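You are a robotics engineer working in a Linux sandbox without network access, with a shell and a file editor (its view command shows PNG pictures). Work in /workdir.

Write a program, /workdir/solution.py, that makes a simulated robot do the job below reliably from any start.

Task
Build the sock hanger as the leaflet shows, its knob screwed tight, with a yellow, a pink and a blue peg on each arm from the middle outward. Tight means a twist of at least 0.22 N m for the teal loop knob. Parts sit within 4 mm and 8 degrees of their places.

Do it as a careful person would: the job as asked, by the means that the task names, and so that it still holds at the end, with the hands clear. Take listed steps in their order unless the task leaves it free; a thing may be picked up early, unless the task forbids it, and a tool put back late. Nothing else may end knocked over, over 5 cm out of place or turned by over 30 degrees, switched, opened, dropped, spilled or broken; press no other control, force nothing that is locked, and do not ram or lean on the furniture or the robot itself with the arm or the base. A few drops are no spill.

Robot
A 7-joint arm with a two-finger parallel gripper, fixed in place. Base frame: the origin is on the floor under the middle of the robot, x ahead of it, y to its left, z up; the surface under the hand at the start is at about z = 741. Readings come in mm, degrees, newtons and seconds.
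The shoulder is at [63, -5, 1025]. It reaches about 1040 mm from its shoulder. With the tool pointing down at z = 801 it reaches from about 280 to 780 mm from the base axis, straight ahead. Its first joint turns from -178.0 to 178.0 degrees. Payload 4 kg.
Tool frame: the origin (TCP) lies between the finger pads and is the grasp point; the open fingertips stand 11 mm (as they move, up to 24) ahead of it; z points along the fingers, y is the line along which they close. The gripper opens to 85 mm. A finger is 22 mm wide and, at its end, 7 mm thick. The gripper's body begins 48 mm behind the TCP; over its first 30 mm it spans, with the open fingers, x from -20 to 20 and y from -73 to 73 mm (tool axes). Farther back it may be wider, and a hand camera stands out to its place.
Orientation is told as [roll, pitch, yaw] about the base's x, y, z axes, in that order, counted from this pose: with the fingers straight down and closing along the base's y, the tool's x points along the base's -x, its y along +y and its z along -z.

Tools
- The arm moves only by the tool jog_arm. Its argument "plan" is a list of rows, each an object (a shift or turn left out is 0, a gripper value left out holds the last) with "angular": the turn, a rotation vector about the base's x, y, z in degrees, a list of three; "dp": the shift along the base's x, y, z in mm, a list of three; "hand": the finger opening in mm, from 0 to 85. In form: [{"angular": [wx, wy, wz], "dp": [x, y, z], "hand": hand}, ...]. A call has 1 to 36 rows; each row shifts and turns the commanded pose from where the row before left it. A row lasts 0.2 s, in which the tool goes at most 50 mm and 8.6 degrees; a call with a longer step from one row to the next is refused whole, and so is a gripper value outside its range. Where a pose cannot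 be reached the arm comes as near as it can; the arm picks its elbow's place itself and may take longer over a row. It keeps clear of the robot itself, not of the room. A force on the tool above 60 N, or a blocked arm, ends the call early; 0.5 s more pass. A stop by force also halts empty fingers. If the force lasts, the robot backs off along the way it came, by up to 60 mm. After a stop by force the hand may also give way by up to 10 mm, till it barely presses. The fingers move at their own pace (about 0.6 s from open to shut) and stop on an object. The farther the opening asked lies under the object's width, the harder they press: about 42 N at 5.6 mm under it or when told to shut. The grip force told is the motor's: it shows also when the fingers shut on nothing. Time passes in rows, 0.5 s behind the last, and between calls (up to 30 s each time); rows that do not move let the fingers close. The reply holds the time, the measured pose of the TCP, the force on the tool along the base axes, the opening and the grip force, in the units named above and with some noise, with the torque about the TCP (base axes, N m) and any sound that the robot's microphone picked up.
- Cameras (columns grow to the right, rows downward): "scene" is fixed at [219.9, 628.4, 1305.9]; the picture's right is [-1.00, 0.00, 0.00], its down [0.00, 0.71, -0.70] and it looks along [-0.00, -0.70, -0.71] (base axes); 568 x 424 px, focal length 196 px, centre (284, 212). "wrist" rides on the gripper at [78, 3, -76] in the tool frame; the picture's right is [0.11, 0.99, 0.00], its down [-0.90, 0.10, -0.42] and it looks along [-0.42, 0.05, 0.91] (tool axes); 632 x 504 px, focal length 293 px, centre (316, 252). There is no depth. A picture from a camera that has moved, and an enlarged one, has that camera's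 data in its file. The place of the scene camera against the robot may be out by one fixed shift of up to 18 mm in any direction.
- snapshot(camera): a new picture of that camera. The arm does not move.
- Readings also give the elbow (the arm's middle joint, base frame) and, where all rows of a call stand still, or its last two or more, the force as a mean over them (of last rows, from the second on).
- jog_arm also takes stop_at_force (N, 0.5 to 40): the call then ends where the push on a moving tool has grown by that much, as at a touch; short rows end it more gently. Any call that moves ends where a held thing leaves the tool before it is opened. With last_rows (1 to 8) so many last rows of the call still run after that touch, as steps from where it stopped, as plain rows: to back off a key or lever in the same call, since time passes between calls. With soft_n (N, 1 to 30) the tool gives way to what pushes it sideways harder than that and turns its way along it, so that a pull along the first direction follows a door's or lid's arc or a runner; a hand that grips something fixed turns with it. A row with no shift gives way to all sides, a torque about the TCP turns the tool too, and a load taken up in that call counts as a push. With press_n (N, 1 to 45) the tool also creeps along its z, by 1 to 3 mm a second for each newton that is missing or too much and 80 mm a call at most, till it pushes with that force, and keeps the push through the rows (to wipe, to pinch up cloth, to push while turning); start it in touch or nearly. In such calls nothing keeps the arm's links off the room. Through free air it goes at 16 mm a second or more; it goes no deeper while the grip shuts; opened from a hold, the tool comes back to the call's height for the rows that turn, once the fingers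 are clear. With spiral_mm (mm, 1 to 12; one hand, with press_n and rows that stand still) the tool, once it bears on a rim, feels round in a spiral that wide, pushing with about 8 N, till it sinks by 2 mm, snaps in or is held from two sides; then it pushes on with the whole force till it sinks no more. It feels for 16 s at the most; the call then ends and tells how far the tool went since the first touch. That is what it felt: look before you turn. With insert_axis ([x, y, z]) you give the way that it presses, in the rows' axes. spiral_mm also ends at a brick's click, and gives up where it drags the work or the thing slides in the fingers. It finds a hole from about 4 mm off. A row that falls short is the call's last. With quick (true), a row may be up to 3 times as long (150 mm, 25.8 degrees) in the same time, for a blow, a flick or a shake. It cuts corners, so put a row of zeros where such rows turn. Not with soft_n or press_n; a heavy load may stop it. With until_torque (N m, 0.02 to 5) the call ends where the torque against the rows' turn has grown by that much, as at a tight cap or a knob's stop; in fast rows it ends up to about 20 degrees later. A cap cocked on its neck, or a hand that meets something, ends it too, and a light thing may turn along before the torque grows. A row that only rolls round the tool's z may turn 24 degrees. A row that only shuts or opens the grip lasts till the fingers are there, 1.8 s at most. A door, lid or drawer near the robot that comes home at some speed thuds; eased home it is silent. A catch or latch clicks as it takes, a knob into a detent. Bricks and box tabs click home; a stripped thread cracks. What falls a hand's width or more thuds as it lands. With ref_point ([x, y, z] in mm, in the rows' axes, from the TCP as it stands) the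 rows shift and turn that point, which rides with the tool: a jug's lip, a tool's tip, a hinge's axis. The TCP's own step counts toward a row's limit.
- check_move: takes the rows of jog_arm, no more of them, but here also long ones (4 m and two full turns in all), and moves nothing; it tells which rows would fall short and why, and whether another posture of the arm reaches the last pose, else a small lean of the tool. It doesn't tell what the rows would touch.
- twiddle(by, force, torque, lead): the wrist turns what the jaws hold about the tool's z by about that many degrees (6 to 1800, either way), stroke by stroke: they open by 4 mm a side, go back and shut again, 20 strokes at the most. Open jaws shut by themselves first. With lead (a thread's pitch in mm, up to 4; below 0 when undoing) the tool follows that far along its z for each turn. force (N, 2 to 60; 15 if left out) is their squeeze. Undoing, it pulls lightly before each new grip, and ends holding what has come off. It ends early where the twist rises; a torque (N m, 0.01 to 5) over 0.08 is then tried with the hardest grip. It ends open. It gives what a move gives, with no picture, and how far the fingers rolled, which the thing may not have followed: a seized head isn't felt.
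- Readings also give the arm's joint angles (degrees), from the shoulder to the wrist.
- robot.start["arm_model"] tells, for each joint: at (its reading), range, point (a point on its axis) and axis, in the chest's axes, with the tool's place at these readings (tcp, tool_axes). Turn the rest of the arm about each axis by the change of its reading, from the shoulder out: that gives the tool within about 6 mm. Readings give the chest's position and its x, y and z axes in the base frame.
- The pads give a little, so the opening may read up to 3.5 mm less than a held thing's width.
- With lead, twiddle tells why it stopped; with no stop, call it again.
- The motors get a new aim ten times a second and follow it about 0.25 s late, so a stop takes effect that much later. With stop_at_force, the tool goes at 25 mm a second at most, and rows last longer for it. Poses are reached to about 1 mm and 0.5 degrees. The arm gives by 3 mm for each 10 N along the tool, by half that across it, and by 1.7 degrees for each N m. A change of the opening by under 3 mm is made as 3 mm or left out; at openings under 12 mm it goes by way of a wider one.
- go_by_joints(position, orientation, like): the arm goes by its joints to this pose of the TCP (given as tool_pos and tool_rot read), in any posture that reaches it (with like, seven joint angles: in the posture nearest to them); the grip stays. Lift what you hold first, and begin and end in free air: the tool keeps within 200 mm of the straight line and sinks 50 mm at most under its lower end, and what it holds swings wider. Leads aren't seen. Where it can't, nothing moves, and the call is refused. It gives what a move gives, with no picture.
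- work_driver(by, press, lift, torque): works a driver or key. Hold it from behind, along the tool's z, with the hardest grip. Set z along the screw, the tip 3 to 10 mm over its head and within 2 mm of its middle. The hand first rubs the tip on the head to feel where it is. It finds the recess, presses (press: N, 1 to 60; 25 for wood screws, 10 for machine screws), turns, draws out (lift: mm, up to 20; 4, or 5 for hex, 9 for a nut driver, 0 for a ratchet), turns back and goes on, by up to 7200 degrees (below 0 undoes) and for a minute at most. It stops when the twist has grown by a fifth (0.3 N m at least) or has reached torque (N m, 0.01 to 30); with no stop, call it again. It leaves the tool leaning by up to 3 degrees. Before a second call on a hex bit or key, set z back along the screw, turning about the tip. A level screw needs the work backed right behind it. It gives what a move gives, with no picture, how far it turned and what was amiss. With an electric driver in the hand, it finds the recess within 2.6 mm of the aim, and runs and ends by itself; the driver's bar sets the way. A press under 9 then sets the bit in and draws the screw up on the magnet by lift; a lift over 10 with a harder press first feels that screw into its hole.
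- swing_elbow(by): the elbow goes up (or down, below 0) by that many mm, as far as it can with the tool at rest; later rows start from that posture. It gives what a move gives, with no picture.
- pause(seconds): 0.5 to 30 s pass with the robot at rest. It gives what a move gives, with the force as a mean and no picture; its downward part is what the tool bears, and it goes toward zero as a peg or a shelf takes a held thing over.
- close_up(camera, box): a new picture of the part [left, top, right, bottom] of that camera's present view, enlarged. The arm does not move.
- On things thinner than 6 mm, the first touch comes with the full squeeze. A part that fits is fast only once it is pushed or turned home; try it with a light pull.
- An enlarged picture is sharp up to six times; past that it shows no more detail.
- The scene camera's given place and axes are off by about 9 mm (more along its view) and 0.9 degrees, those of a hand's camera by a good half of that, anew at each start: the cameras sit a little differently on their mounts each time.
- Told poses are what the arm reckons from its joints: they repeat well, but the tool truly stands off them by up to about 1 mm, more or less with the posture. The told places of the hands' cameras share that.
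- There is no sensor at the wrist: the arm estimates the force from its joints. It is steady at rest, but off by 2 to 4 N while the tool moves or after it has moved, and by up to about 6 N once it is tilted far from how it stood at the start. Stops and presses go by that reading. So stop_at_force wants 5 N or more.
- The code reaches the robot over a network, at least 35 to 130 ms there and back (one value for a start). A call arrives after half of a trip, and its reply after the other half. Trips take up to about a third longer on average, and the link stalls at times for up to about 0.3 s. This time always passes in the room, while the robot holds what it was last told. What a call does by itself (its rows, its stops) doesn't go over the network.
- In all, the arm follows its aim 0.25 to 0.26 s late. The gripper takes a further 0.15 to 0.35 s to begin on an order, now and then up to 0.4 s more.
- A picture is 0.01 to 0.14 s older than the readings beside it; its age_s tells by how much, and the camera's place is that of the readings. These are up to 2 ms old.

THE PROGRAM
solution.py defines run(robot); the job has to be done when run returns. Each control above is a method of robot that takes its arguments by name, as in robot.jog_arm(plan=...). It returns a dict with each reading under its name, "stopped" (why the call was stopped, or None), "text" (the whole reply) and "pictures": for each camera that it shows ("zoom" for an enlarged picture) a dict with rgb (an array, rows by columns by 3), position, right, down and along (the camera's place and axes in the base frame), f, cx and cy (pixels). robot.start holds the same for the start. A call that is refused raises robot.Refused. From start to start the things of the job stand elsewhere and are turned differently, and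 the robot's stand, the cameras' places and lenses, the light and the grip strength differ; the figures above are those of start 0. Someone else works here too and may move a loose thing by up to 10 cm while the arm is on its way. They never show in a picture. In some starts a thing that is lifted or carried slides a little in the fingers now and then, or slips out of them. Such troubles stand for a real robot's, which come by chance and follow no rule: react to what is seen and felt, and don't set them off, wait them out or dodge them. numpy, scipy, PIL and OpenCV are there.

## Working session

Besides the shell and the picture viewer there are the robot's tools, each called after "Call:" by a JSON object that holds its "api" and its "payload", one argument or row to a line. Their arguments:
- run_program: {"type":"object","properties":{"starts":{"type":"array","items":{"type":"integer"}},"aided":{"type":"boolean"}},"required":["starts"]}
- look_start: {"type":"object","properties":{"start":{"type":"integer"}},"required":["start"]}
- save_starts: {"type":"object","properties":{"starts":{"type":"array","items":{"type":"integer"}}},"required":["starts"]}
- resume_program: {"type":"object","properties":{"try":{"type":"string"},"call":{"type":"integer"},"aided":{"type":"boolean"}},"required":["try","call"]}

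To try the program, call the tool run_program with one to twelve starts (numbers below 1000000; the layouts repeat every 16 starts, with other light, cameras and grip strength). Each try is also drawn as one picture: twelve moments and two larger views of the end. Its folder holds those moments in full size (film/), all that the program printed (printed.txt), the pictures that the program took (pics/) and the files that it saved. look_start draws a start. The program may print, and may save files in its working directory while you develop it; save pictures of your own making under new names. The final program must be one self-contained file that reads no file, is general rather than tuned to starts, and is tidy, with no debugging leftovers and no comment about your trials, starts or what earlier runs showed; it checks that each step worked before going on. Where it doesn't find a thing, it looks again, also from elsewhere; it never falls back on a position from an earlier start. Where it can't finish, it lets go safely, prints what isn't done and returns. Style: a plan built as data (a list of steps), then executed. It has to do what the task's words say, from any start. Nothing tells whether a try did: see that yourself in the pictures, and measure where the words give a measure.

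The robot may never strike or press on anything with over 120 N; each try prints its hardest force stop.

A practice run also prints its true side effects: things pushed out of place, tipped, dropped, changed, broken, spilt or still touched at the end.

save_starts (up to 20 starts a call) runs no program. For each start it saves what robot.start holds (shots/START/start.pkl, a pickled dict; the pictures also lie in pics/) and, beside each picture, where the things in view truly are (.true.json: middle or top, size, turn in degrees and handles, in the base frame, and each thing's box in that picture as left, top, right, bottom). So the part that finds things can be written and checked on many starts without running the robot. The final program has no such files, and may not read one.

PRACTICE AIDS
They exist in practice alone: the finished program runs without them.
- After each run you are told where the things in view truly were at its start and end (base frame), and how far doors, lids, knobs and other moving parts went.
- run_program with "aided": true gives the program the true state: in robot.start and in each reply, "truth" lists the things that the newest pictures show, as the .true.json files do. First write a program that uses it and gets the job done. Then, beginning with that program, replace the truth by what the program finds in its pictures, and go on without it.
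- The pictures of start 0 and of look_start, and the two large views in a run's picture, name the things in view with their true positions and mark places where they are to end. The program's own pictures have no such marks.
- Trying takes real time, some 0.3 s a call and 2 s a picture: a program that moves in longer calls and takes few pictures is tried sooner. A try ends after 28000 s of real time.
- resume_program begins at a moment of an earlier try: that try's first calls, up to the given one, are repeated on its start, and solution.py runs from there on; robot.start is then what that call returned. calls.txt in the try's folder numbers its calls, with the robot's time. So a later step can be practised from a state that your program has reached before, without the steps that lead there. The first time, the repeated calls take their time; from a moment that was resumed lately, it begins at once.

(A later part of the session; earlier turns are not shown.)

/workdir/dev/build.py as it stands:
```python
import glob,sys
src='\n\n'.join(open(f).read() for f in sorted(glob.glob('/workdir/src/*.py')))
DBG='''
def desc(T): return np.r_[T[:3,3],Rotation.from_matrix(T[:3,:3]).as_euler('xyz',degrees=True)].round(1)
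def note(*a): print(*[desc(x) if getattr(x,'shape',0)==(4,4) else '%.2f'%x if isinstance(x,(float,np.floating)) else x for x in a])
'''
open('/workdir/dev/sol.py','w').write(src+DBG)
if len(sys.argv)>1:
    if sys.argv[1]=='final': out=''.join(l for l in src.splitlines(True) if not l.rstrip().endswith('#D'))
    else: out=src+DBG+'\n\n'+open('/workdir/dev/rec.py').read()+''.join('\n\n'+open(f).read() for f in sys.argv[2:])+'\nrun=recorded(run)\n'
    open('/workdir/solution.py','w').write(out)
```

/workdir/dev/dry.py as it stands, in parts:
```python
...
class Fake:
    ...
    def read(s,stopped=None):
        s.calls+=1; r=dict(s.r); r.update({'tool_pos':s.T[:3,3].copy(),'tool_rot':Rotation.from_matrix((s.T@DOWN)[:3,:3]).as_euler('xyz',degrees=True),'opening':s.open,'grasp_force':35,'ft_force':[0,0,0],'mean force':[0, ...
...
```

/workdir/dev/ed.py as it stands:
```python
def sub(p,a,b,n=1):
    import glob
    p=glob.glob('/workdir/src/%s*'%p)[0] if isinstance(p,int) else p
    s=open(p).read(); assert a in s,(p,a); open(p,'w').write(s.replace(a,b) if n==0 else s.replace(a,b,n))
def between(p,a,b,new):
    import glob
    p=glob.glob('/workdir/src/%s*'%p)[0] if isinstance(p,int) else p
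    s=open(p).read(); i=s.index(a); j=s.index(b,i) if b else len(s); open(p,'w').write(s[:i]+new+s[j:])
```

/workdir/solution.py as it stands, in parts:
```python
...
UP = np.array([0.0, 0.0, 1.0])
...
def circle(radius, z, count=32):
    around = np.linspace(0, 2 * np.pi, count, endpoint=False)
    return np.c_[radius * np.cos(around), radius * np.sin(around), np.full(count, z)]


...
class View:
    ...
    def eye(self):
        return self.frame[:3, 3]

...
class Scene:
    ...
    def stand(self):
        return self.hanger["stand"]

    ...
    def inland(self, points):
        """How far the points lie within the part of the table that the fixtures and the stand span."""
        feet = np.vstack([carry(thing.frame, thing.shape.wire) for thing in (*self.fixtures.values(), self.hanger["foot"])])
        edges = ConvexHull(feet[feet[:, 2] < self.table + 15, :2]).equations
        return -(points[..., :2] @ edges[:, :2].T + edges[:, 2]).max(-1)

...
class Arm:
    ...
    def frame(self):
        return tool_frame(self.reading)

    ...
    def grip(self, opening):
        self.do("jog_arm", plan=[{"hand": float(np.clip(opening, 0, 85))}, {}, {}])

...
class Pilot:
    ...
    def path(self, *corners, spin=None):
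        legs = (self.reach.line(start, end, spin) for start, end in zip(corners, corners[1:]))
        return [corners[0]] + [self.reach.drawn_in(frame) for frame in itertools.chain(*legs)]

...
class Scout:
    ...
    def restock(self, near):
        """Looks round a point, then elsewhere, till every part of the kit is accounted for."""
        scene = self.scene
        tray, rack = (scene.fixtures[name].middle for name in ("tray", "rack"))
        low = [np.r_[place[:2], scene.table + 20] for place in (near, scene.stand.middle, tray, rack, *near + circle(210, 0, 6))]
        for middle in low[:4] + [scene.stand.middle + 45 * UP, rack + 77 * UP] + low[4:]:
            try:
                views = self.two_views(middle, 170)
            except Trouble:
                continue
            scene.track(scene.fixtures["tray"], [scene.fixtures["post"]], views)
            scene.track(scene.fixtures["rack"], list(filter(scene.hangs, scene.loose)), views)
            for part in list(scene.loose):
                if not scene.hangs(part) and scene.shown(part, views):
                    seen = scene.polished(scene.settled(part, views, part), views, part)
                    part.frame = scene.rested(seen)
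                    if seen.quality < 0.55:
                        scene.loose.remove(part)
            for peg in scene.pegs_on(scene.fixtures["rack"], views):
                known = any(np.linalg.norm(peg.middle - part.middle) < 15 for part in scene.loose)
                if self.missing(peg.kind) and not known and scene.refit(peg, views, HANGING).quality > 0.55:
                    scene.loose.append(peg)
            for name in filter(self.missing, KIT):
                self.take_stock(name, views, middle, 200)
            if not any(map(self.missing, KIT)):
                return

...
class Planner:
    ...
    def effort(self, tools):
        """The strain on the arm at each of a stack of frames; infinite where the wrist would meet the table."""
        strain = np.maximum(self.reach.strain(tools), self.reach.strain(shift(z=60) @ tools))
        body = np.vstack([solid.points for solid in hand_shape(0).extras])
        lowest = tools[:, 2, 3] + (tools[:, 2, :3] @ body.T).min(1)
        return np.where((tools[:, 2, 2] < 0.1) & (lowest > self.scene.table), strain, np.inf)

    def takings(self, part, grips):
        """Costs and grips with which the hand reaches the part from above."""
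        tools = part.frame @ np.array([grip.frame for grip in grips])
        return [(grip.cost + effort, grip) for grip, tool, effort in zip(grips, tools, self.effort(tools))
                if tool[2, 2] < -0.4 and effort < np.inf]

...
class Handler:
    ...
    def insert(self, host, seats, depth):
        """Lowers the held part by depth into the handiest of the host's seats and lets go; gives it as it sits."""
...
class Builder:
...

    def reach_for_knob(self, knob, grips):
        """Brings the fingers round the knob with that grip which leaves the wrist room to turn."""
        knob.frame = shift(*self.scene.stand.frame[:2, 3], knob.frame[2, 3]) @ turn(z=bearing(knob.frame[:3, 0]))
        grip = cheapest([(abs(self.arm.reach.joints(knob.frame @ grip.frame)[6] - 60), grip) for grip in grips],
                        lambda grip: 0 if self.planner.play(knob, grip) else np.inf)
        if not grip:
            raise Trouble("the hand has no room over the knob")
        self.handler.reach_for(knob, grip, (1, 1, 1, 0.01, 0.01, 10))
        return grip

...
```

```bash
cd /workdir && cat src/00_head.py src/10_shapes.py
```

```text
"""Builds the standing sock hanger: four arms, the cover, the knob, then twelve pegs.

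Every thing is a union of convex solids. Its pose comes from fitting that model's edges to
pictures of the wrist camera, which is first calibrated on the hub. The same models serve to
choose grips that are in reach and clear of the surroundings. Lengths are mm, angles degrees.
"""
import contextlib
import copy
import functools
import itertools
from dataclasses import dataclass, field

import cv2
import numpy as np
from scipy.optimize import least_squares
from scipy.spatial import ConvexHull
from scipy.spatial.distance import cdist
from scipy.spatial.transform import Rotation

UP = np.array([0.0, 0.0, 1.0])
DOWN = np.diag([-1.0, 1.0, -1.0, 1.0])
ROUGH_TABLE = 741.0
ROUGH_CAMERA = (78.0, 0.0, -76.0)


class Trouble(Exception):
    """A step did not work out."""


# ---------------------------------------------------------------- poses

def pose(rotation=np.eye(3), place=(0, 0, 0)):
    frame = np.eye(4)
    frame[:3, :3] = rotation
    frame[:3, 3] = place
    return frame


def shift(x=0.0, y=0.0, z=0.0):
    return pose(place=(x, y, z))


def turn(x=0.0, y=0.0, z=0.0):
    return pose(cv2.Rodrigues(np.radians([x, y, z], dtype=float))[0])


def inverse(frame):
    return np.linalg.inv(frame)


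def carry(frame, points):
    return np.asarray(points, float) @ frame[:3, :3].T + frame[:3, 3]


def unit(vectors):
    return vectors / (np.linalg.norm(vectors, axis=-1, keepdims=True) + 1e-12)


def turn_between(start, end):
    """The rotation vector, in base axes, that takes one frame's axes to the other's."""
    return Rotation.from_matrix(end[:3, :3] @ start[:3, :3].T).as_rotvec(degrees=True)


def gap(start, end):
    """Distance and angle between two frames."""
    return np.linalg.norm(end[:3, 3] - start[:3, 3]), np.linalg.norm(turn_between(start, end))


def angle(a, b):
    return np.degrees(np.arccos(np.clip(unit(a) @ unit(b), -1, 1)))


def swing(a, b):
    """The shortest rotation that takes direction a to direction b."""
    return turn(*(unit(np.cross(a, b)) * angle(a, b)))


def bearing(vector):
    return np.degrees(np.arctan2(vector[1], vector[0]))


def wrap(degrees):
    return (degrees + 180) % 360 - 180


def yaw_between(start, end):
    return wrap(bearing(end[:3, 0]) - bearing(start[:3, 0]))
# ---------------------------------------------------------------- shapes

ROOMY = 25.0


class Solid:
    """The convex hull of some points."""

    def __init__(self, points):
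        self.hull = hull = ConvexHull(points)
        self.points = hull.points[hull.vertices]
        self.planes = hull.equations[np.unique(hull.equations.round(3), axis=0, return_index=True)[1]]
        self.middle = (self.points.min(0) + self.points.max(0)) / 2
        self.radius = np.linalg.norm(self.points - self.middle, axis=1).max()

    def creases(self):
        """The two ends of every edge."""
        hull = self.hull
        for face, corner in np.argwhere(hull.neighbors > np.arange(len(hull.neighbors))[:, None]):
            if hull.equations[face, :3] @ hull.equations[hull.neighbors[face, corner], :3] < 0.999:
                yield hull.points[np.delete(hull.simplices[face], corner)]

    def distance(self, points):
        """A lower bound of each point's distance; negative inside."""
        return (points @ self.planes[:, :3].T + self.planes[:, 3]).max(1)

    def crossed(self, eye, points, margin, beyond=1.0):
        """Which sight lines from the eye to the points pass through the solid grown by margin."""
        rays = points - eye
        aside = np.linalg.norm(np.cross(unit(rays), self.middle - eye), axis=1)
        near = aside < self.radius + 2 * abs(margin)
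        if near.any():
            room = margin - self.planes[:, :3] @ eye - self.planes[:, 3]
            speed = rays[near] @ self.planes[:, :3].T + 1e-12
            enter = np.where(speed < 0, room / speed, 0).max(1)
            leave = np.where(speed > 0, room / speed, beyond).min(1)
            near[near] = np.maximum(enter, 0) < np.minimum(leave, beyond)
        return near


@dataclass
class Rim:
    """A sharp border, given anticlockwise about z, of a face that looks along +z or -z."""
    corners: np.ndarray
    facing: int = 1
    hole: bool = True


@dataclass
class Shape:
    """Solids whose outline is fitted, rims of its faces, and solids that only take up room.

    If distinct, each solid's outline also counts where another of them lies behind it.
    The tint is how far its hue has been seen to lie off the usual one of its colour.
    """
    colour: str
    solids: list
    rims: list = field(default_factory=list)
    extras: list = field(default_factory=list)
    distinct: bool = False
    tint: float = 0.0

    @property
    def bulk(self):
        return self.solids + self.extras

    def points(self):
        return np.vstack([solid.points for solid in self.solids])

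    def middle(self):
        return (self.points.min(0) + self.points.max(0)) / 2

    def wire(self):
        """Points along all edges."""
        return thinned(np.vstack([solid.points for solid in self.bulk]
                                 + [np.linspace(a, b, int(np.linalg.norm(b - a) / 4) + 2)
                                    for solid in self.bulk for a, b in solid.creases()]), 4)

    def core(self):
        """Points well inside."""
        return thinned(np.vstack([0.25 * solid.middle + 0.75 * np.linspace(a, b, 9)
                                  for solid in self.solids for a, b in solid.creases()]), 4)

    def bounds(self):
        return self.wire.min(0), self.wire.max(0)

    def case(self):
        return box(*zip(*self.bounds))

    def jolts(self):
        """Shifts and turns that each move it by some 8 mm."""
        pivot, axes = shift(*self.core.mean(0)), np.vstack([np.eye(3), -np.eye(3)])
        levers = (np.linalg.norm(np.cross(self.points - pivot[:3, 3], axis), axis=1).mean() for axis in axes)
        return ([shift(*8 * axis) for axis in axes]
                + [pivot @ turn(*np.degrees(7 / lever) * axis) @ inverse(pivot) for axis, lever in zip(axes, levers)])

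    def distance(self, points):
        """How near the nearest of the points comes, up to ROOMY; negative inside."""
        low, high = self.bounds
        points = points[np.all((points > low - ROOMY) & (points < high + ROOMY), axis=1)]
        return min([ROOMY] + [solid.distance(points).min() for solid in self.bulk if len(points)])


def thinned(points, spacing):
    return points[np.unique((points / spacing).round(), axis=0, return_index=True)[1]]


def circle(radius, z, count=32):
    around = np.linspace(0, 2 * np.pi, count, endpoint=False)
    return np.c_[radius * np.cos(around), radius * np.sin(around), np.full(count, z)]


def rectangle(length, width, z, x=0.0, rounding=0.0):
    corners = []
    for quarter, (sx, sy) in enumerate(((1, 1), (-1, 1), (-1, -1), (1, -1))):
        for a in np.radians(90 * quarter + np.linspace(0, 90, 4 if rounding else 1)):
            corners.append((x + sx * (length / 2 - rounding) + rounding * np.cos(a),
                            sy * (width / 2 - rounding) + rounding * np.sin(a), z))
    return np.array(corners)


def box(xs, ys, zs):
    return Solid(np.array(list(itertools.product(xs, ys, zs)), float))


HUB_RADIUS, HUB_DEPTH, HUB_HEIGHT = 38.27, 27.2, 159.8
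FOOT_RADIUS, FOOT_HEIGHT, POLE_RADIUS = 72.3, 11.1, 13.0
STUD_RADIUS, STUD_HEIGHT = 3.0, 34.3
SOCKET_OFFSET, SOCKET_LENGTH, SOCKET_WIDTH = 23.1, 14.37, 16.31
BAR_START, BAR_END, BAR_WIDTH, BAR_HEIGHT, BAR_ROUNDING = -9.1, 144.9, 25.1, 11.4, 4.8
BAR_MIDDLE = (BAR_START + BAR_END) / 2
TENON_LENGTH, TENON_WIDTH, TENON_DEPTH, TENON_CHAMFER = 13.5, 15.4, 23.1, 1.9
SLOT_FIRST, SLOT_PITCH, SLOT_LENGTH, SLOT_WIDTH = 49.25, 38.65, 10.9, 15.7
COVER_RADIUS, COVER_HEIGHT, COVER_HOLE = 27.5, 8.5, 5.55
KNOB_RADIUS, KNOB_HEIGHT, KNOB_CHAMFER, KNOB_LEAD_IN = 16.3, 20.75, 2.0, 8.0
LOOP_RADIUS, LOOP_WIRE, LOOP_HEIGHT = 11.35, 2.6, 29.6
HEAD_THICKNESS, HEAD_WIDTH, HEAD_HEIGHT, HEAD_ROUNDING = 11.55, 24.1, 13.5, 2.0
SHANK_THICKNESS, SHANK_WIDTH, SHANK_LENGTH, NECK_LENGTH = 9.4, 14.3, 50.0, 11.3
WAIST_WIDTH, WAIST_DEPTH, JAW_WIDTH, JAW_DEPTH, TIP_WIDTH = 10.65, 28.2, 11.7, 41.4, 6.4
MAT_LENGTH, MAT_WIDTH, MAT_BORDER, MAT_HEIGHT = 246.0, 198.0, 4.0, 10.0
WALL_NEAR, WALL_FAR, WALL_WIDTH, WALL_HEIGHT = -84.6, 26.0, 7.5, 26.5
POST_X, POST_Y, POST_RADIUS, POST_HEIGHT, PIN_RADIUS, PIN_HEIGHT = 98.0, 48.0, 14.0, 7.5, 4.5, 24.0
RAIL_PITCH, RAIL_WIDTH, RAIL_HEIGHT, PEG_PITCH = 81.8, 27.0, 57.6, 48.4
LEAFLET_WIDTH, LEAFLET_HEIGHT, LEAFLET_LEAN = 430.0, 305.0, 30.0


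def hull_of(scale, *rings):
    return Solid(scale * np.vstack(rings))


def stand_shape(scale):
    socket = scale * rectangle(SOCKET_LENGTH, SOCKET_WIDTH, 0, SOCKET_OFFSET)
    return Shape(
        "white",
        [hull_of(scale, circle(HUB_RADIUS, 0, 48), circle(HUB_RADIUS, -HUB_DEPTH, 48))],
        [Rim(carry(turn(z=90 * side), socket)) for side in range(4)],
        [hull_of(scale, circle(STUD_RADIUS + 1, 0.5, 8), circle(STUD_RADIUS + 1, STUD_HEIGHT, 8)),
         hull_of(scale, circle(POLE_RADIUS, -HUB_DEPTH - 1, 8), circle(POLE_RADIUS, -HUB_HEIGHT, 8))])


def foot_shape(scale):
    return Shape("white", [hull_of(scale, circle(FOOT_RADIUS, FOOT_HEIGHT, 48), circle(FOOT_RADIUS - 9, 0, 12))])


def arm_shape(scale):
    bar = [rectangle(BAR_END - BAR_START, BAR_WIDTH, z, BAR_MIDDLE, BAR_ROUNDING) for z in (0, BAR_HEIGHT)]
    tenon = [rectangle(TENON_LENGTH - 2 * cut, TENON_WIDTH - 2 * cut, z)
             for cut, z in ((0, 1), (0, TENON_CHAMFER - TENON_DEPTH), (TENON_CHAMFER, -TENON_DEPTH))]
    slots = [Rim(scale * rectangle(SLOT_LENGTH, SLOT_WIDTH, z, SLOT_FIRST + SLOT_PITCH * slot), facing)
             for slot in range(3) for z, facing in ((BAR_HEIGHT, 1), (0, -1))]
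    return Shape("teal", [hull_of(scale, *bar), hull_of(scale, *tenon)],
                 slots + [Rim(scale * bar[1], hole=False)])


def cover_shape(scale):
    disc = [circle(COVER_RADIUS, z, 48) for z in (0, COVER_HEIGHT)]
    return Shape("white", [hull_of(scale, *disc)],
                 [Rim(scale * circle(COVER_HOLE, COVER_HEIGHT, 16)), Rim(scale * disc[1], hole=False)])


def knob_shape(scale):
    body = hull_of(scale, circle(KNOB_RADIUS, 0), circle(KNOB_RADIUS, KNOB_HEIGHT - KNOB_CHAMFER),
                   circle(KNOB_RADIUS - KNOB_CHAMFER, KNOB_HEIGHT))
    wire = circle(LOOP_WIRE, 0, 10) + (LOOP_RADIUS, 0, 0)
    cuts = [carry(shift(z=LOOP_HEIGHT) @ turn(y=a), wire) for a in range(0, 361, 20)]
    return Shape("teal", [body] + [hull_of(scale, *pair) for pair in zip(cuts, cuts[1:])])


def peg_shape(scale, colour):
    head = []
    for a in np.radians((0, 30, 60, 85)):
        inset, rise = HEAD_ROUNDING * (1 - np.cos(a)), HEAD_ROUNDING * (1 - np.sin(a))
        head += [rectangle(HEAD_THICKNESS - 2 * inset, HEAD_WIDTH - 2 * inset, z, 0, HEAD_ROUNDING - inset)
                 for z in (rise, HEAD_HEIGHT - rise)]
    root, neck, waist, jaw, tip = (rectangle(SHANK_THICKNESS, width, -depth) for width, depth in (
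        (SHANK_WIDTH, -1), (SHANK_WIDTH, NECK_LENGTH), (WAIST_WIDTH, WAIST_DEPTH), (JAW_WIDTH, JAW_DEPTH),
        (TIP_WIDTH, SHANK_LENGTH)))
    return Shape(colour, [hull_of(scale, *head), hull_of(scale, root, neck, waist - UP / 2),
                          hull_of(scale, waist + UP / 2, jaw, tip)], distinct=True)


def mat_shape(scale, bars, width, height):
    """A dark mat on its board, with wooden bars across it."""
    def block(length, breadth, x, low, high):
        return hull_of(scale, rectangle(length, breadth, low, x), rectangle(length, breadth, high, x))

    return Shape("dark", [block(MAT_LENGTH, MAT_WIDTH, 0, -0.1, 0)],
                 [Rim(scale * rectangle(width, MAT_WIDTH, height, x)) for x in bars],
                 [block(width - 0.4, MAT_WIDTH - 0.4, x, 0, height - 0.2) for x in bars]
                 + [block(MAT_LENGTH + 2 * MAT_BORDER, MAT_WIDTH + 2 * MAT_BORDER, 0, -MAT_HEIGHT, -0.3)])


def tray_shape(scale):
    return mat_shape(scale, (WALL_NEAR, WALL_FAR), WALL_WIDTH, WALL_HEIGHT)


def post_shape(scale):
    """The cover's holder, in the tray's frame."""
    def post(radius, height):
        return hull_of(scale, *(circle(radius, z, 8) + (POST_X, POST_Y, 0) for z in (0, height)))

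    return Shape("any", [post(POST_RADIUS, POST_HEIGHT), post(PIN_RADIUS, PIN_HEIGHT)])


def rack_shape(scale):
    return mat_shape(scale, (-RAIL_PITCH, 0, RAIL_PITCH), RAIL_WIDTH, RAIL_HEIGHT)


def leaflet_shape():
    """A board that leans back toward +x."""
    board = box((0, 2), (-LEAFLET_WIDTH / 2, LEAFLET_WIDTH / 2), (0, LEAFLET_HEIGHT))
    return Shape("white", [Solid(carry(turn(y=LEAFLET_LEAN), board.points))])


@dataclass(eq=False)
class Thing:
    """A shape at a pose in the base frame."""
    kind: str
    shape: Shape
    frame: np.ndarray
    quality: float = 1.0

    @property
    def middle(self):
        return carry(self.frame, self.shape.middle)

    @property
    def points(self):
        return carry(self.frame, self.shape.points)

    @property
    def bottom(self):
        return carry(self.frame, self.shape.wire)[:, 2].min()

    @property
    def radius(self):
        return np.linalg.norm(self.shape.points - self.shape.middle, axis=1).max()

    def at(self, frame, quality=1.0):
        return Thing(self.kind, self.shape, frame, quality)

    def clearance(self, other):
        cases = self.shape.case, other.shape.case
        apart = carry(self.frame, cases[0].middle) - carry(other.frame, cases[1].middle)
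        if apart @ apart > (cases[0].radius + cases[1].radius + ROOMY) ** 2:
            return ROOMY
        relative = inverse(self.frame) @ other.frame
        corners = carry(relative, other.shape.case.points)
        low, high = self.shape.bounds
        if max(*(low - corners.max(0)), *(corners.min(0) - high)) > ROOMY:
            return ROOMY
        return min(self.shape.distance(carry(relative, other.shape.wire)),
                   other.shape.distance(carry(inverse(relative), self.shape.wire)))

    def contains(self, points):
        points = carry(inverse(self.frame), points)
        return np.any([solid.distance(points) < 0 for solid in self.shape.bulk], 0)

    def hides(self, eye, points, margin, beyond=1.0):
        back = inverse(self.frame)
        eye, points = carry(back, eye), carry(back, points)
        hidden = self.shape.case.crossed(eye, points, 2 * margin, beyond)
        if hidden.any():
            hidden[hidden] = np.any([solid.crossed(eye, points[hidden], margin, beyond) for solid in self.shape.bulk], 0)
        return hidden


def best(things):
    return max(things, key=lambda thing: thing.quality)


def fingertip(opening):
    """How far the fingertips stand ahead of the TCP; they swing on a parallel linkage."""
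    return np.sqrt(57.2 ** 2 - (min(opening, 85) / 2 - 5.5) ** 2) - 33.2


@functools.cache
def finger_shape(opening):
    half, tip = opening / 2, fingertip(opening)
    solids = []
    for side in (-1, 1):
        link = [(x, side * y, z) for x in (-19, 19)
                for y, z in ((half + 2, tip - 46), (half + 28, tip - 46), (half / 4 + 64, -72), (5, -70))]
        solids += [box((-11, 11), (side * half, side * (half + 7)), (tip - 38, tip)),
                   box((-8, 8), (side * (half + 6), side * (half + 14)), (tip - 50, tip - 7)),
                   Solid(np.array(link))]
    return Shape("black", solids)


@functools.cache
def hand_shape(opening):
    """The fingers and, with room to spare, the gripper's body, the wrist and the cameras."""
    body = [box((-23, 23), (-48, 48), (-80, -46)), hull_of(1, circle(52, -72, 12), circle(58, -365, 12)),
            box((-68, -30), (-24, 24), (-120, -64)), box((56, 110), (-26, 26), (-118, -60)),
            box((40, 88), (-54, 54), (-176, -119))]
    return Shape("black", finger_shape(opening).solids, extras=body)


def hand_at(frame, opening):
    return Thing("hand", hand_shape(round(min(opening, 85))), frame)


FOREARM = Shape("any", [hull_of(1, circle(50, 0, 8), circle(70, -320, 8))])
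```

```bash
cd /workdir && cat src/20_vision.py src/25_search.py
```

```text
# ---------------------------------------------------------------- pictures and model fitting

# Hue in degrees, its tolerances down and up, and the saturations between which a colour starts to count.
# Pink turns violet where it is overexposed.
COLOURS = {"teal": (155, 43, 43, 0.13, 0.28), "blue": (223, 15, 15, 0.12, 0.30), "pink": (343, 45, 16, 0.10, 0.24)}


def hsv_planes(rgb):
    return cv2.split(cv2.cvtColor(np.asarray(rgb, np.float32), cv2.COLOR_RGB2HSV))


def likeness(rgb, shape, rare=False):
    """How well each pixel of an image agrees with a shape's colour, from 0 to 1.

    Wood can be nearly yellow, so where that colour should be rare it has to stand out.
    """
    colour, (hue, saturation, value) = shape.colour, hsv_planes(rgb)
    if colour == "any":
        return np.ones_like(hue)
    if colour == "white":
        return np.clip((0.36 - saturation) / 0.16, 0, 1) * np.clip((value - 70) / 70, 0, 1)
    if colour == "dark":
        return np.clip((42 - saturation * (value + 40)) / 16, 0, 1) * np.clip((205 - value) / 45, 0, 1)
    if colour == "yellow":
        depth = saturation * hue * (np.abs(hue - 49) < 17)
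        return np.clip((depth - max(20, np.percentile(depth, 92) if rare else 0)) / 6, 0, 1)
    centre, down, up, dull, vivid = COLOURS[colour]
    off = wrap(hue - centre - shape.tint)
    return (np.clip(1 + np.minimum(down + off, up - off) / 11, 0, 1)
            * np.clip((saturation - dull) / (vivid - dull), 0, 1) * np.clip((value - 10) / 15, 0, 1))


def learn_tint(shape, colours):
    """Shifts the hue expected of a shape half way to that of the colours that come near it."""
    if shape.colour in COLOURS and len(colours):
        hue, saturation, _ = hsv_planes(colours[None])
        off = wrap(hue - COLOURS[shape.colour][0])
        near = (np.abs(off) < 35) & (saturation > 0.12)
        shape.tint = np.median(off[near]) / 2 if near.any() else 0.0


class View:
    """A picture with its pinhole camera; fix corrects the camera's told pose."""

    def __init__(self, picture, fix=np.eye(4), balance=(1, 1, 1)):
        left, _, right = np.linalg.svd(np.stack([picture[key] for key in ("right", "down", "along")], 1))
        self.told = pose(left @ right, picture["position"])
        self.raw = np.asarray(picture["rgb"], np.float32)
        self.size = np.array(self.raw.shape[1::-1])
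        self.focus = picture["f"]
        self.centre = np.array([picture["cx"], picture["cy"]]) - 0.5
        self.tool = None
        self.blockers = []
        self.correct(fix, balance)

    def correct(self, fix, balance):
        self.frame, self.rgb, self.blurs = self.told @ fix, self.raw * np.float32(balance), {}

    @property
    def eye(self):
        return self.frame[:3, 3]

    def project(self, points, frame=None):
        local = carry(inverse(self.frame if frame is None else frame), points)
        return self.focus * local[..., :2] / np.maximum(local[..., 2:], 1) + self.centre

    def inside(self, pixels, border=3):
        return np.all((pixels > border) & (pixels < self.size - 1 - border), axis=-1)

    def rays(self, pixels):
        flat = (np.asarray(pixels, float) - self.centre) / self.focus
        return np.concatenate([flat, np.ones_like(flat[..., :1])], -1) @ self.frame[:3, :3].T

    def on_level(self, pixels, z):
        rays = self.rays(pixels)
        return self.eye + rays * (z - self.eye[2]) / np.minimum(rays[..., 2:], -1e-3)

    def sample(self, pixels, blur=1):
        if blur not in self.blurs:
            self.blurs[blur] = cv2.GaussianBlur(self.rgb, (0, 0), blur)
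        return cv2.remap(self.blurs[blur], np.asarray(pixels, np.float32), None, cv2.INTER_LINEAR,
                         borderMode=cv2.BORDER_REPLICATE)

    def shows(self, points, others=(), margin=1.0):
        """Which points lie in the picture with nothing known in front of them."""
        seen = self.inside(self.project(points))
        for thing in itertools.chain(self.blockers, others):
            seen &= ~thing.hides(self.eye, points, margin)
        return seen


def colours_at(points, views, others=()):
    """The colours of those points that the views show."""
    return np.vstack([view.sample(view.project(points)[None])[0][view.shows(points, others)] for view in views])


def along_loop(corners, spacing):
    """Evenly spaced points of a closed polygon, and its direction at each."""
    sides = np.roll(corners, -1, 0) - corners
    lengths = np.linalg.norm(sides, axis=1) + 1e-9
    ends = np.cumsum(lengths)
    count = max(8, int(ends[-1] / spacing))
    walked = (np.arange(count) + 0.5) * ends[-1] / count
    side = np.searchsorted(ends, walked)
    return corners[side] + sides[side] * (1 - (ends[side] - walked) / lengths[side])[:, None], unit(sides[side])


def contour(shape, eye, spacing):
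    """The shape's edges as seen from an eye in its own frame.

    Gives points, for each the direction across its sight line that leads off the coloured
    face, and whether it belongs to the outline.
    """
    ahead = swing(UP, shape.middle - eye + 1e-6)[:3, :3]
    points, tangents, owners = [], [], []
    for number, solid in enumerate(shape.solids):
        local = (solid.points - eye) @ ahead
        order = cv2.convexHull(np.float32(1000 * local[:, :2] / np.maximum(local[:, 2:], 1)), returnPoints=False)
        loop, direction = along_loop(solid.points[order[:, 0]], spacing)
        points.append(loop)
        tangents.append(direction)
        owners.append(np.full(len(loop), number))
    for rim in shape.rims:
        if unit(eye - rim.corners.mean(0))[2] * rim.facing > 0.15:
            loop, direction = along_loop(rim.corners, spacing * (0.6 if rim.hole else 1))
            keep = rim.hole | (np.sum(np.cross(direction, UP) * unit(eye - loop), 1) > 0.15)
            points.append(loop[keep])
            tangents.append(direction[keep] * rim.facing * (1 if rim.hole else -1))
            owners.append(np.full(keep.sum(), -1))
    points, tangents, owners = np.vstack(points), np.vstack(tangents), np.concatenate(owners)
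    outline, keep = owners >= 0, np.ones(len(points), bool)
    for number, solid in enumerate(shape.solids):
        foreign = outline & (owners != number)
        keep[foreign] &= ~solid.crossed(eye, points[foreign], 0.05, beyond=1.03 if shape.distinct else 9)
        keep[~outline] &= ~solid.crossed(eye, points[~outline], -0.1)
    for solid in shape.extras:
        keep &= ~solid.crossed(eye, points, 0)
    return points[keep], unit(np.cross(tangents, points - eye))[keep], outline[keep]


@dataclass
class Edges:
    """Model points, and for each the plane through the eye in which the picture shows it."""
    points: np.ndarray
    planes: np.ndarray
    weights: np.ndarray

    def misses(self, in_camera):
        return np.sum(carry(in_camera, self.points) * self.planes, 1)


def find_edges(thing, view, reach, others=()):
    """Searches the picture, up to reach mm across the thing's contour, for its edges."""
    eye = carry(inverse(thing.frame), view.eye)
    per_mm = view.focus / np.linalg.norm(eye - thing.shape.middle)
    points, across, outline = contour(thing.shape, eye, max(0.7, 4 / per_mm, reach / 3))
    keep = view.shows(carry(thing.frame, points), others)
    if keep.sum() < 8:
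        return Edges(np.zeros((0, 3)), np.zeros((0, 3)), np.zeros(0))
    points, across, outline = points[keep], across[keep], outline[keep]
    pixels = view.project(carry(thing.frame, points))
    planes = across @ thing.frame[:3, :3].T @ view.frame[:3, :3]
    normals = unit(planes[:, :2])
    tangents = normals[:, ::-1] * (-1, 1)

    span = max(2.5, reach * per_mm)
    step = max(0.75, span / 24)
    offsets = step * np.arange(-int(span / step) - 4, int(span / step) + 5)
    line = pixels[:, None] + offsets[:, None] * normals[:, None]
    profile = np.mean([view.sample(line + side * 1.5 * tangents[:, None], 0.8 if step < 1.6 else 1.6)
                       for side in (-1, 0, 1)], axis=0)
    like = likeness(profile, thing.shape)
    slope = np.linalg.norm(profile[:, 2:] - profile[:, :-2], axis=2)[:, 2:-2]
    within, without = like[:, :-8], like[:, 8:]
    if thing.shape.colour == "white":
        light = profile.mean(2)
        darker = np.clip((light[:, :-8] - light[:, 8:]) / 10, 0.1, 1)
        within = np.maximum(within, 0.4) * np.where(outline[:, None], 1, darker)
    if thing.shape.colour == "teal":
        # A glossy face seen at a slant mirrors the table, yet stays greener than it.
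        green = (profile[..., 1] - profile[..., 0]) / (profile[..., 1] + profile[..., 0] + 20)
        within = np.maximum(within, np.clip(5 * (green[:, :-8] - np.maximum(green[:, 8:], -0.13)), 0, 0.4))
    contrast = slope[:, 1:-1] / (slope[:, 1:-1] + 3 + 0.06 * profile[:, 4:-4].max(2))
    peak = (slope[:, 1:-1] >= slope[:, :-2]) & (slope[:, 1:-1] > slope[:, 2:])
    strength = peak * contrast * (0.1 + 0.9 * within) * np.where(outline[:, None], 1 - 0.6 * without, 1)
    best = np.argmax(strength * np.exp(-0.5 * (offsets[4:-4] / span) ** 2), 1)
    each = np.arange(len(points))
    before, top, after = (slope[each, best + k] for k in range(3))
    found = offsets[4:-4][best] + step * np.clip((before - after) / (2 * (before - 2 * top + after) - 1e-6), -1, 1)

    flat = (pixels + found[:, None] * normals - view.centre) / view.focus
    planes = unit(np.c_[normals, -np.sum(normals * flat, 1)])
    return Edges(points, planes, np.clip((strength[each, best] - 0.08) / 0.17, 0, 1))


def nudge(motion):
    return shift(*motion[:3]) @ turn(*motion[3:6])


def joint_edges(things, view, reach, others):
    """The edges of several things, in the frame of the first."""
    found = [find_edges(thing, view, reach, [other for other in (*others, *things) if other is not thing])
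             for thing in things]
    points = [carry(inverse(things[0].frame) @ thing.frame, edges.points) for thing, edges in zip(things, found)]
    return Edges(np.vstack(points), np.vstack([edges.planes for edges in found]),
                 np.concatenate([edges.weights for edges in found]))


def fit(guess, views, slack=(8, 8, 8, 10, 10, 10), reach=5.0, others=(), axes=np.eye(4), riders=()):
    """Refines the pose of a thing, and of the riders that move with it, on one or more views.

    Slack is the expected error of the guess along and about the given axes. The result's
    quality is the share of its visible contour that lies on edges of the pictures.
    """
    pivot = pose(axes[:3, :3], guess.middle)
    start = inverse(pivot) @ guess.frame
    stiffness = 1 / np.r_[slack, np.full(3 * len(views) - 3, 0.3)] ** 2
    state = np.zeros(len(stiffness))
    pixel = max(np.linalg.norm(view.eye - guess.middle) / view.focus for view in views)
    finest = max(2.0 if riders else 0.5, 2.5 * pixel)

    def frame_in(number):
        sway = state[3 + 3 * number:6 + 3 * number] if number else np.zeros(3)
        return shift(*sway) @ pivot @ nudge(state) @ start

    def things_in(number):
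        return [thing.at(frame_in(number) @ inverse(guess.frame) @ thing.frame) for thing in (guess, *riders)]

    for span in np.r_[reach, np.geomspace(max(reach, finest), finest, 3 if riders else 5)]:
        edges = [joint_edges(things_in(k), view, span, others) for k, view in enumerate(views)]
        for tolerance in span * np.array([0.6, 0.4, 0.25, 0.18]):
            normal, pull = np.diag(stiffness), stiffness * state
            for k, (view, seen) in enumerate(zip(views, edges)):
                frame = frame_in(k)
                misses = seen.misses(inverse(view.frame) @ frame)
                planes = seen.planes @ view.frame[:3, :3].T
                slopes = np.zeros((len(misses), len(state)))
                slopes[:, :3] = planes @ pivot[:3, :3]
                levers = carry(inverse(pivot) @ frame, seen.points) - state[:3]
                slopes[:, 3:6] = np.radians(np.cross(levers, slopes[:, :3]))
                if k:
                    slopes[:, 3 + 3 * k:6 + 3 * k] = planes
                weights = seen.weights / (1 + (misses / tolerance) ** 2) ** 2 / (2 * tolerance) ** 2
                normal += slopes.T @ (slopes * weights[:, None])
                pull += slopes.T @ (misses * weights)
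            state -= np.linalg.solve(normal, pull)
    hits = np.concatenate([seen.weights * (np.abs(seen.misses(inverse(view.frame) @ frame_in(k))) < 0.5 * finest)
                           for k, (view, seen) in enumerate(zip(views, edges))])
    return guess.at(frame_in(0), hits.sum() / max(len(hits), 30))


def fill(thing, views, others=()):
    """The share of the thing's visible inside that has its colour."""
    colours = colours_at(carry(thing.frame, thing.shape.core), views, others)
    return likeness(colours[None], thing.shape).mean() if len(colours) > 3 else 0.0
class Chart:
    """A square of a picture redrawn as if seen from above, true at the level of its middle."""

    def __init__(self, view, middle, half, grain, others=()):
        self.view, self.middle, self.grain = view, np.asarray(middle, float), grain
        ticks = np.arange(-half, half + grain, grain)
        self.points = self.middle + np.stack(np.broadcast_arrays(ticks[None], ticks[:, None], 0.0), -1)
        self.rgb = view.sample(view.project(self.points), 0.8)
        self.seen = view.shows(self.points.reshape(-1, 3), others).reshape(self.rgb.shape[:2])

    def stencil(self, shape, frame):
        """Weights that reward the shape's silhouette and punish its holes and surround."""
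        eye = self.view.eye

        def flatten(points):
            rays = carry(frame, points) - eye
            return (eye + rays * (self.middle[2] - eye[2]) / rays[:, 2:] - self.middle)[:, :2] / self.grain

        band = max(3, int(np.ceil(5 / self.grain)))
        half = int(np.abs(flatten(shape.points)).max()) + band + 2
        body, holes = np.zeros((2, 2 * half + 1, 2 * half + 1), np.uint8)
        slant = unit(eye - self.middle) @ frame[:3, 2]
        layers = [(body, solid.points) for solid in shape.solids]
        layers += [(holes, rim.corners) for rim in shape.rims if rim.hole and rim.facing * slant > 0.6]
        for layer, points in layers:
            cv2.fillConvexPoly(layer, cv2.convexHull(np.int32(16 * (flatten(points) + half))), 1, shift=4)
        surround = cv2.dilate(body, np.ones((3, 3), np.uint8), iterations=band) & ~body
        body &= ~holes
        share = min(0.5, 3 * holes.sum() / body.sum())
        return np.float32(body / body.sum() - share * holes / max(holes.sum(), 1) - (1 - share) * surround / surround.sum())

    def in_line(self, shape, rest, point):
        """The frame rest, shifted level till the shape's middle is seen at that point of the chart."""
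        middle, ray = carry(rest, shape.middle), point - self.view.eye
        return shift(*(self.view.eye + ray * (middle[2] - self.view.eye[2]) / ray[2] - middle)) @ rest

    def spot(self, shape, rests, like, count):
        """Scores and frames, each a shifted one of rests, at which the shape best covers the map like."""
        like = np.float32(np.where(self.seen, like, 0.25))
        stencils = (self.stencil(shape, self.in_line(shape, rest, self.middle)) for rest in rests)
        scores = np.array([cv2.filter2D(like, -1, stencil, borderType=cv2.BORDER_CONSTANT) for stencil in stencils])
        top, which = scores.max(0), scores.argmax(0)
        peaks = np.argwhere((top >= cv2.dilate(top, np.ones((11, 11), np.uint8))) & (top > 0.25))
        peaks = sorted(map(tuple, peaks), key=lambda cell: -top[cell])[:count]
        return [(top[cell], self.in_line(shape, rests[which[cell]], self.points[cell])) for cell in peaks]


def spot_hub(chart, shape, level, count):
    """Frames at which the chart shows a bright disc with the hub's four dark sockets."""
    top = Shape("white", [Solid(shape.points * (1, 1, 0.01))], shape.rims)
    rests = [shift(z=level) @ turn(z=yaw) for yaw in range(0, 90, 6)]
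    return [frame for _, frame in chart.spot(top, rests, chart.rgb.min(2) / 128, count)]


def find_hub(view, middle, half):
    """The best match of the stand's hub near a point, or None."""
    shape, chart = stand_shape(1), Chart(view, middle, half, max(1, half / 130))
    hubs = [Thing("stand", shape, frame) for rise in (-20, -7, 7, 20) for frame in spot_hub(chart, shape, middle[2] + rise, 2)]
    for reach in (6, 3):
        hubs = [fit(hub, [view], (10, 10, 15, 1.5, 1.5, 8), reach) for hub in hubs]
    return best(hubs) if hubs and best(hubs).quality > 0.68 else None


def find_leaflet(views, near):
    """Tries every place behind a point of the table for a pale board with wood round its foot."""
    def border(inset):
        edge = LEAFLET_WIDTH / 2 - inset
        return ([(0, y, 2 * inset) for y in np.linspace(-195, 195, 10)]
                + [(0, y, z) for y in (-edge, edge) for z in (25, 50, 75, 100)])

    places = near + [(x, y, 0) for x in range(50, 520, 12) for y in range(-360, 360, 12)]
    dullness = [np.clip(rgb.min(2) / (rgb.max(2) + 15), 0.5, 0.8)
                for rgb in (cv2.GaussianBlur(view.rgb, (0, 0), 2) for view in views)]
    found = []
    for yaw in range(-42, 43, 3):
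        points = places[:, None] + carry(turn(z=yaw) @ turn(y=LEAFLET_LEAN), border(12) + border(-12))
        scores = 0
        for view, dull in zip(views, dullness):
            values = cv2.remap(dull, np.float32(view.project(points)), None, cv2.INTER_NEAREST, borderValue=np.nan)
            within, without = np.split(values, 2, axis=1)
            scores += np.nansum(np.clip(within - without, -0.08, 0.08), axis=1)
        found.append((scores.max(), shift(*places[scores.argmax()]) @ turn(z=yaw)))
    return best(fit(Thing("leaflet", leaflet_shape(), frame), views, (12, 12, 1, 0.3, 0.3, 3), 12)
                for _, frame in sorted(found, key=lambda entry: -entry[0])[:4])


def calibrate(sightings):
    """Solves for the camera's true seat, the kit's scale and the hub's pose.

    Each sighting is a view and the hub, of scale 1, as fitted to that view alone.
    """
    def sure_edges(view, hub):
        hub = hub.at(hub.frame @ turn(z=90 * round(turn_between(hub.frame, first)[2] / 90)))
        edges = find_edges(hub, view, 0.6)
        pixel = np.linalg.norm(view.eye - hub.middle) / view.focus
        edges.weights *= (np.abs(edges.misses(inverse(view.frame) @ hub.frame)) < 1.2 * pixel) / pixel
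        return edges

    def model(x):
        return nudge(x[:6]), shift(*x[6:9]) @ turn(z=x[9]), x[10]

    def misses(x):
        fix, hub, scale = model(x)
        sways = x[11:].reshape(-1, 3)
        terms = [x[:3] / 6, x[3:6] / 0.7, sways.ravel() / 0.3]
        for (view, _), edges, sway in zip(sightings, seen, sways):
            sized = inverse(view.told @ fix) @ shift(*sway) @ hub @ np.diag([scale, scale, scale, 1])
            terms.append(edges.weights * edges.misses(sized))
        return np.concatenate(terms)

    first = sightings[0][1].frame
    seen = [sure_edges(*sighting) for sighting in sightings]
    x = np.r_[np.zeros(6), first[:3, 3], bearing(first[:3, 0]), 1, np.zeros(3 * len(sightings))]
    x = least_squares(misses, x).x
    return *model(x), np.abs(x[11:]).max()
```

```bash
cd /workdir && cat > /tmp/e.py <<'EOF'
import sys; sys.path.insert(0,'dev')
from ed import *
sub(20,'''    def rays(self, pixels):
        flat = (np.asarray(pixels, float) - self.centre) / self.focus
        return np.concatenate([flat, np.ones_like(flat[..., :1])], -1) @ self.frame[:3, :3].T

    def on_level(self, pixels, z):
        rays = self.rays(pixels)
        return self.eye + rays * (z - self.eye[2]) / np.minimum(rays[..., 2:], -1e-3)

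''','')
sub(20,'''    best = np.argmax(strength''','''    pick = np.argmax(strength''')
sub(20,'''slope[each, best + k]''','''slope[each, pick + k]''')
sub(20,'''offsets[4:-4][best]''','''offsets[4:-4][pick]''')
sub(20,'''strength[each, best]''','''strength[each, pick]''')
sub(60,'''        low = [np.r_[place[:2], scene.table + 20] for place in (near, scene.stand.middle, tray, rack, *near + circle(210, 0, 6))]
        for middle in low[:4] + [scene.stand.middle + 45 * UP, rack + 77 * UP] + low[4:]:
''','''        low = [np.r_[place[:2], scene.table + 20] for place in (near, scene.stand.middle, tray, rack, *near + circle(210, 0, 6))]
        middles = np.array(low[:4] + [scene.stand.middle + 45 * UP, rack + 77 * UP] + low[4:])
        for middle in middles[scene.inland(middles) > -220]:
''')
sub(65,'''    def takings(self, part, grips):
        """Costs and grips with which the hand reaches the part from above."""
        tools = part.frame @ np.array([grip.frame for grip in grips])
        return [(grip.cost + effort, grip) for grip, tool, effort in zip(grips, tools, self.effort(tools))
''','''    def takings(self, part, choices):
        """Costs and grips, of these choices, with which the hand reaches the part from above."""
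        tools = part.frame @ np.array([grip.frame for grip in choices])
        return [(grip.cost + effort, grip) for grip, tool, effort in zip(choices, tools, self.effort(tools))
''')
sub(80,'''    def reach_for_knob(self, knob, grips):''','''    def reach_for_knob(self, knob, choices):''')
sub(80,'''- 60), grip) for grip in grips],''','''- 60), grip) for grip in choices],''')
EOF
python3 /tmp/e.py; python3 dev/build.py final; cp solution.py /tmp/final.py; python3 dev/build.py dev; python3 -m pyflakes /tmp/final.py 2>&1 | head; cat > dev/unused.py <<'EOF'
import ast,re,collections
s=open('/tmp/final.py').read(); t=ast.parse(s)
words=collections.Counter(re.findall(r'\w+',re.sub(r'""".*?"""','',s,flags=re.S)))
for n in ast.walk(t):
    if isinstance(n,(ast.FunctionDef,ast.ClassDef)) and words[n.name]<2: print('unused def',n.name)
    if isinstance(n,ast.Name) and isinstance(n.ctx,ast.Store) and words[n.id]<2: print('unused name',n.id)
    if isinstance(n,ast.Attribute) and isinstance(n.ctx,ast.Store) and words[n.attr]<2: print('unused attr',n.attr)
    if isinstance(n,ast.FunctionDef):
        st={x.id for x in ast.walk(n) if isinstance(x,ast.Name) and isinstance(x.ctx,ast.Store)}|{a.arg for a in n.args.args}
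        ld={x.id for x in ast.walk(n) if isinstance(x,ast.Name) and isinstance(x.ctx,ast.Load)}
        if st-ld-{'_','self'}: print(n.name,'unused',st-ld-{'_','self'})
L=s.split('\n'); print(len(L),'lines; longest',max(map(len,L)),'over 120:',sum(len(l)>120 for l in L),'over 130:',sum(len(l)>130 for l in L))
EOF
python3 dev/unused.py; grep -n "note(\|save_state\|REC\|#D" /tmp/final.py | head; grep -n "#" /tmp/final.py
```

```text
python3.13: No module named pyflakes
unused def run
2483 lines; longest 145 over 120: 47 over 130: 8
30:# ---------------------------------------------------------------- poses
90:# ---------------------------------------------------------------- shapes
422:# ---------------------------------------------------------------- the kit
593:# ---------------------------------------------------------------- pictures and model fitting
595:# Hue in degrees, its tolerances down and up, and the saturations between which a colour starts to count.
596:# Pink turns violet where it is overexposed.
764:        # A glossy face seen at a slant mirrors the table, yet stays greener than it.
959:# ---------------------------------------------------------------- what is where
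961:# How far, along and about the base axes, a thing may lie off its expected pose.
1158:# ---------------------------------------------------------------- the arm
1398:# ---------------------------------------------------------------- getting about
1529:# ---------------------------------------------------------------- finding things
1711:# ---------------------------------------------------------------- choosing grips
1896:# ---------------------------------------------------------------- taking and putting
2133:# ---------------------------------------------------------------- the plan
```

```bash
cd /workdir && awk 'length>120 && !/#D$/ {print FILENAME":"FNR": "$0}' src/*.py | sed 's/src\///' | cut -c1-190
```

```text
10_shapes.py:291:             hidden[hidden] = np.any([solid.crossed(eye, points[hidden], margin, beyond) for solid in self.shape.bulk], 0)
15_kinds.py:83:         grip for spin in (45, 135) for grip in grips(turn(z=spin) @ shift(z=-16), 2 * scale * HUB_RADIUS, (0, -12, 12))])
15_kinds.py:89:     faces = [(shift(z=-3), width, 0)] + [(shift(z=height / 2) @ turn(x=side) @ shift(z=-6), height, 1) for side in (-90, 90)]
15_kinds.py:98:         holds += squares + askew(squares, shift(z=height / 2) @ turn(y=90), width + height - across, cants, across < width)
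15_kinds.py:110:             + [Lie(lie, lie, cost) for lie, cost in ((slope, 0.5), (turn(x=-90), 5), (turn(x=90), 5), (turn(x=180), 12))])
15_kinds.py:114:     return Kind(arm_shape(scale), [(turn(), 30), (turn(y=12), 10), (turn(x=90), 18), (turn(x=-90), 18), (turn(x=180), 22)],
15_kinds.py:138:             holds += grips(turn(z=spin) @ shift(past, aside, length / 2) @ inverse(lying) @ turn(z=90), length, (0,), 2 + abs(aside) / 6)
15_kinds.py:140:                 [turn(z=a) for a in (36, 72, 108, 144)], ALL_ROUND, firm, holds, [Lie(turn(), turn()), Lie(lying, lying, 2)],
15_kinds.py:152:             firm += grips(turn(z=spin + side) @ shift(down, 0, HEAD_HEIGHT / 2) @ inverse(lying), across, (*BOTH_WAYS, -53, 53), 4)
15_kinds.py:157:         waist, ends = shift(z=-scale * WAIST_DEPTH) @ floor, shift(z=scale * HEAD_HEIGHT - length / 2) @ floor @ turn(z=90)
25_search.py:30:         return np.float32(body / body.sum() - share * holes / max(holes.sum(), 1) - (1 - share) * surround / surround.sum())
25_search.py:58:     hubs = [Thing("stand", shape, frame) for rise in (-20, -7, 7, 20) for frame in spot_hub(chart, shape, middle[2] + rise, 2)]
30_scene.py:59:         """The part; an arm is turned end for end if that fits better, and rolled over if its tenon shows on the other side."""
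30_scene.py:81:         feet = np.vstack([carry(thing.frame, thing.shape.wire) for thing in (*self.fixtures.values(), self.hanger["foot"])])
30_scene.py:86:         return [part for part in self.loose if np.linalg.norm((part.middle - self.stand.middle)[:2]) < self.scale * FOOT_RADIUS]
30_scene.py:129:         """The guess at a loose part, refitted; it loses in quality as far as it sinks into the table or other things."""
30_scene.py:176:         return [rack.frame @ shift(*self.scale * np.array([rail * RAIL_PITCH, place * PEG_PITCH, RAIL_HEIGHT])) @ turn(z=90)
40_arm.py:41:         bend = np.arccos(np.clip((x * x + y * y + z * z - self.upper ** 2 - self.fore ** 2) / (2 * self.upper * self.fore), -1, 1))
40_arm.py:42:         pitch = np.arctan2(np.hypot(x, y), z) + np.arctan2(self.upper * np.sin(bend), self.fore + self.upper * np.cos(bend))
40_arm.py:44:         forearm = np.stack([out * np.cos(pitch) - UP * np.sin(pitch), np.cross(UP, out), out * np.sin(pitch) + UP * np.cos(pitch)], -2)
40_arm.py:51:         """Zero for a comfortable pose, infinite beyond the joints' ends; it grows toward them and toward missed goals."""
40_arm.py:56:         return np.where(shares > 1, np.inf, np.maximum(shares, 0) ** 2).sum(0) + sum(3 * np.exp(-far / 80) for far in apart)
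40_arm.py:60:         return Thing("forearm", FOREARM, shift(*self.shoulder + self.wrist(frame)) @ turn(z=heading) @ turn(y=pitch + bend))
40_arm.py:172:         self.follow([shift(*carry(turn(z=360 * done), (radius * min(1, done / 2), 0, 0))) @ self.frame for done in turns]
40_arm.py:189:         """Grips, turns clockwise till that gets hard or pries the fingers apart, and opens; gives the twist that they bore.
40_arm.py:209:         return self.reach.winding(goal, self.reach.joints(goal)) - self.reach.winding(self.frame, self.reading["joint angles"])
50_pilot.py:28:             needed, wished = (min(most, *(there - 2 + slope * np.linalg.norm(frame[:3, 3] - end) for end, there in ends))
50_pilot.py:51:         return self.safest([self.path(start, shift(*step) @ start, self.reach.eased(shift(*step[:2], max(rise, step[2])) @ start))
60_scout.py:49:             sightings = [(view, hub) for view, hub in sightings if hub and np.linalg.norm((hub.frame[:3, 3] - top)[:2]) < 35]
60_scout.py:142:         low = [np.r_[place[:2], scene.table + 20] for place in (near, scene.stand.middle, tray, rack, *near + circle(210, 0, 6))]
65_planner.py:40:                 or any(scene.clearance(part.at(lift @ part.frame), part, *scene.fixtures.values()) < -1.5 for lift in lifts[1:])
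65_planner.py:83:         options = [option for part in parts for cost, grip in self.takings(part, [*self.scene.kinds[part.kind].grips, *holds])
65_planner.py:115:         flats = [shift(*spot) @ turn(z=bearing(tray.frame[:3, 0]) + yaw) for spot in self.flat_spots() for yaw in range(0, 360, 30)]
65_planner.py:117:                    @ turn(z=way + skew) @ shift(-7) for y in (-60, -20, 20, 60) for way in (0, 180) for skew in (0, -20, 20)]
65_planner.py:119:             spin = min((turn(z=spin) for spin in kind.spins), key=lambda spin: round(angle((lie.released @ spin)[2, :3], part.frame[2, :3]) / 9))
65_planner.py:128:         return self.resting_places(part) + [Goal(hook @ turn(z=spin), hook) for hook in scene.hooks(rack) for spin in (0, 180)
65_planner.py:174:         for offset, yaw in itertools.product([np.zeros(3), *circle(45, 0, 8), *circle(90, 0, 12)], (0, -20, 20, -40, 40)):
65_planner.py:180:                 freed = filter(later.can_take, (part.at(way @ part.frame) if part in scene.on_foot() else part for part in parts))
70_handler.py:170:             return 0 if all(self.planner.free_way(frame @ push.frame, 0, part) for frame in (part.frame, home)) else np.inf
70_handler.py:217:             arm.creep(shift(z=part.at(move.goal.frame).bottom - arm.load(arm.frame)[0].bottom + self.planner.drop(move)) @ arm.frame)
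80_builder.py:41: SOCKETS = tuple(Place(f"arm {side + 1}", "arm", "stand", TENON_DEPTH, SOCKET_OFFSET, yaw=90 * side) for side in range(4))
80_builder.py:45: SLOTS = [tuple(Place(f"{peg} on {socket.name}", peg, socket.name, SHANK_LENGTH, SLOT_FIRST + rank * SLOT_PITCH, BAR_HEIGHT)
80_builder.py:51:     Step("clear the ground under the hanger", "clear_ground", (*SOCKETS, COVER, KNOB_STARTED, *itertools.chain(*SLOTS))),
80_builder.py:105:         empty = [place for place in places if place.host in hanger and place.name not in hanger and self.scout.missing(place.kind)]
80_builder.py:122:         later = self.planner.without(*(part for part in self.scene.loose if any(part.kind == place.kind for place in filled)))
80_builder.py:156:             host, seats = scene.hanger[place.host], [place.seat(scene.scale) @ turn(z=spin) for spin in scene.kinds[name].spins]
80_builder.py:208:         return np.linalg.norm(part.middle - part.at(home @ turn(z=yaw_between(home, part.frame))).middle) < leeway and skew < 8
```

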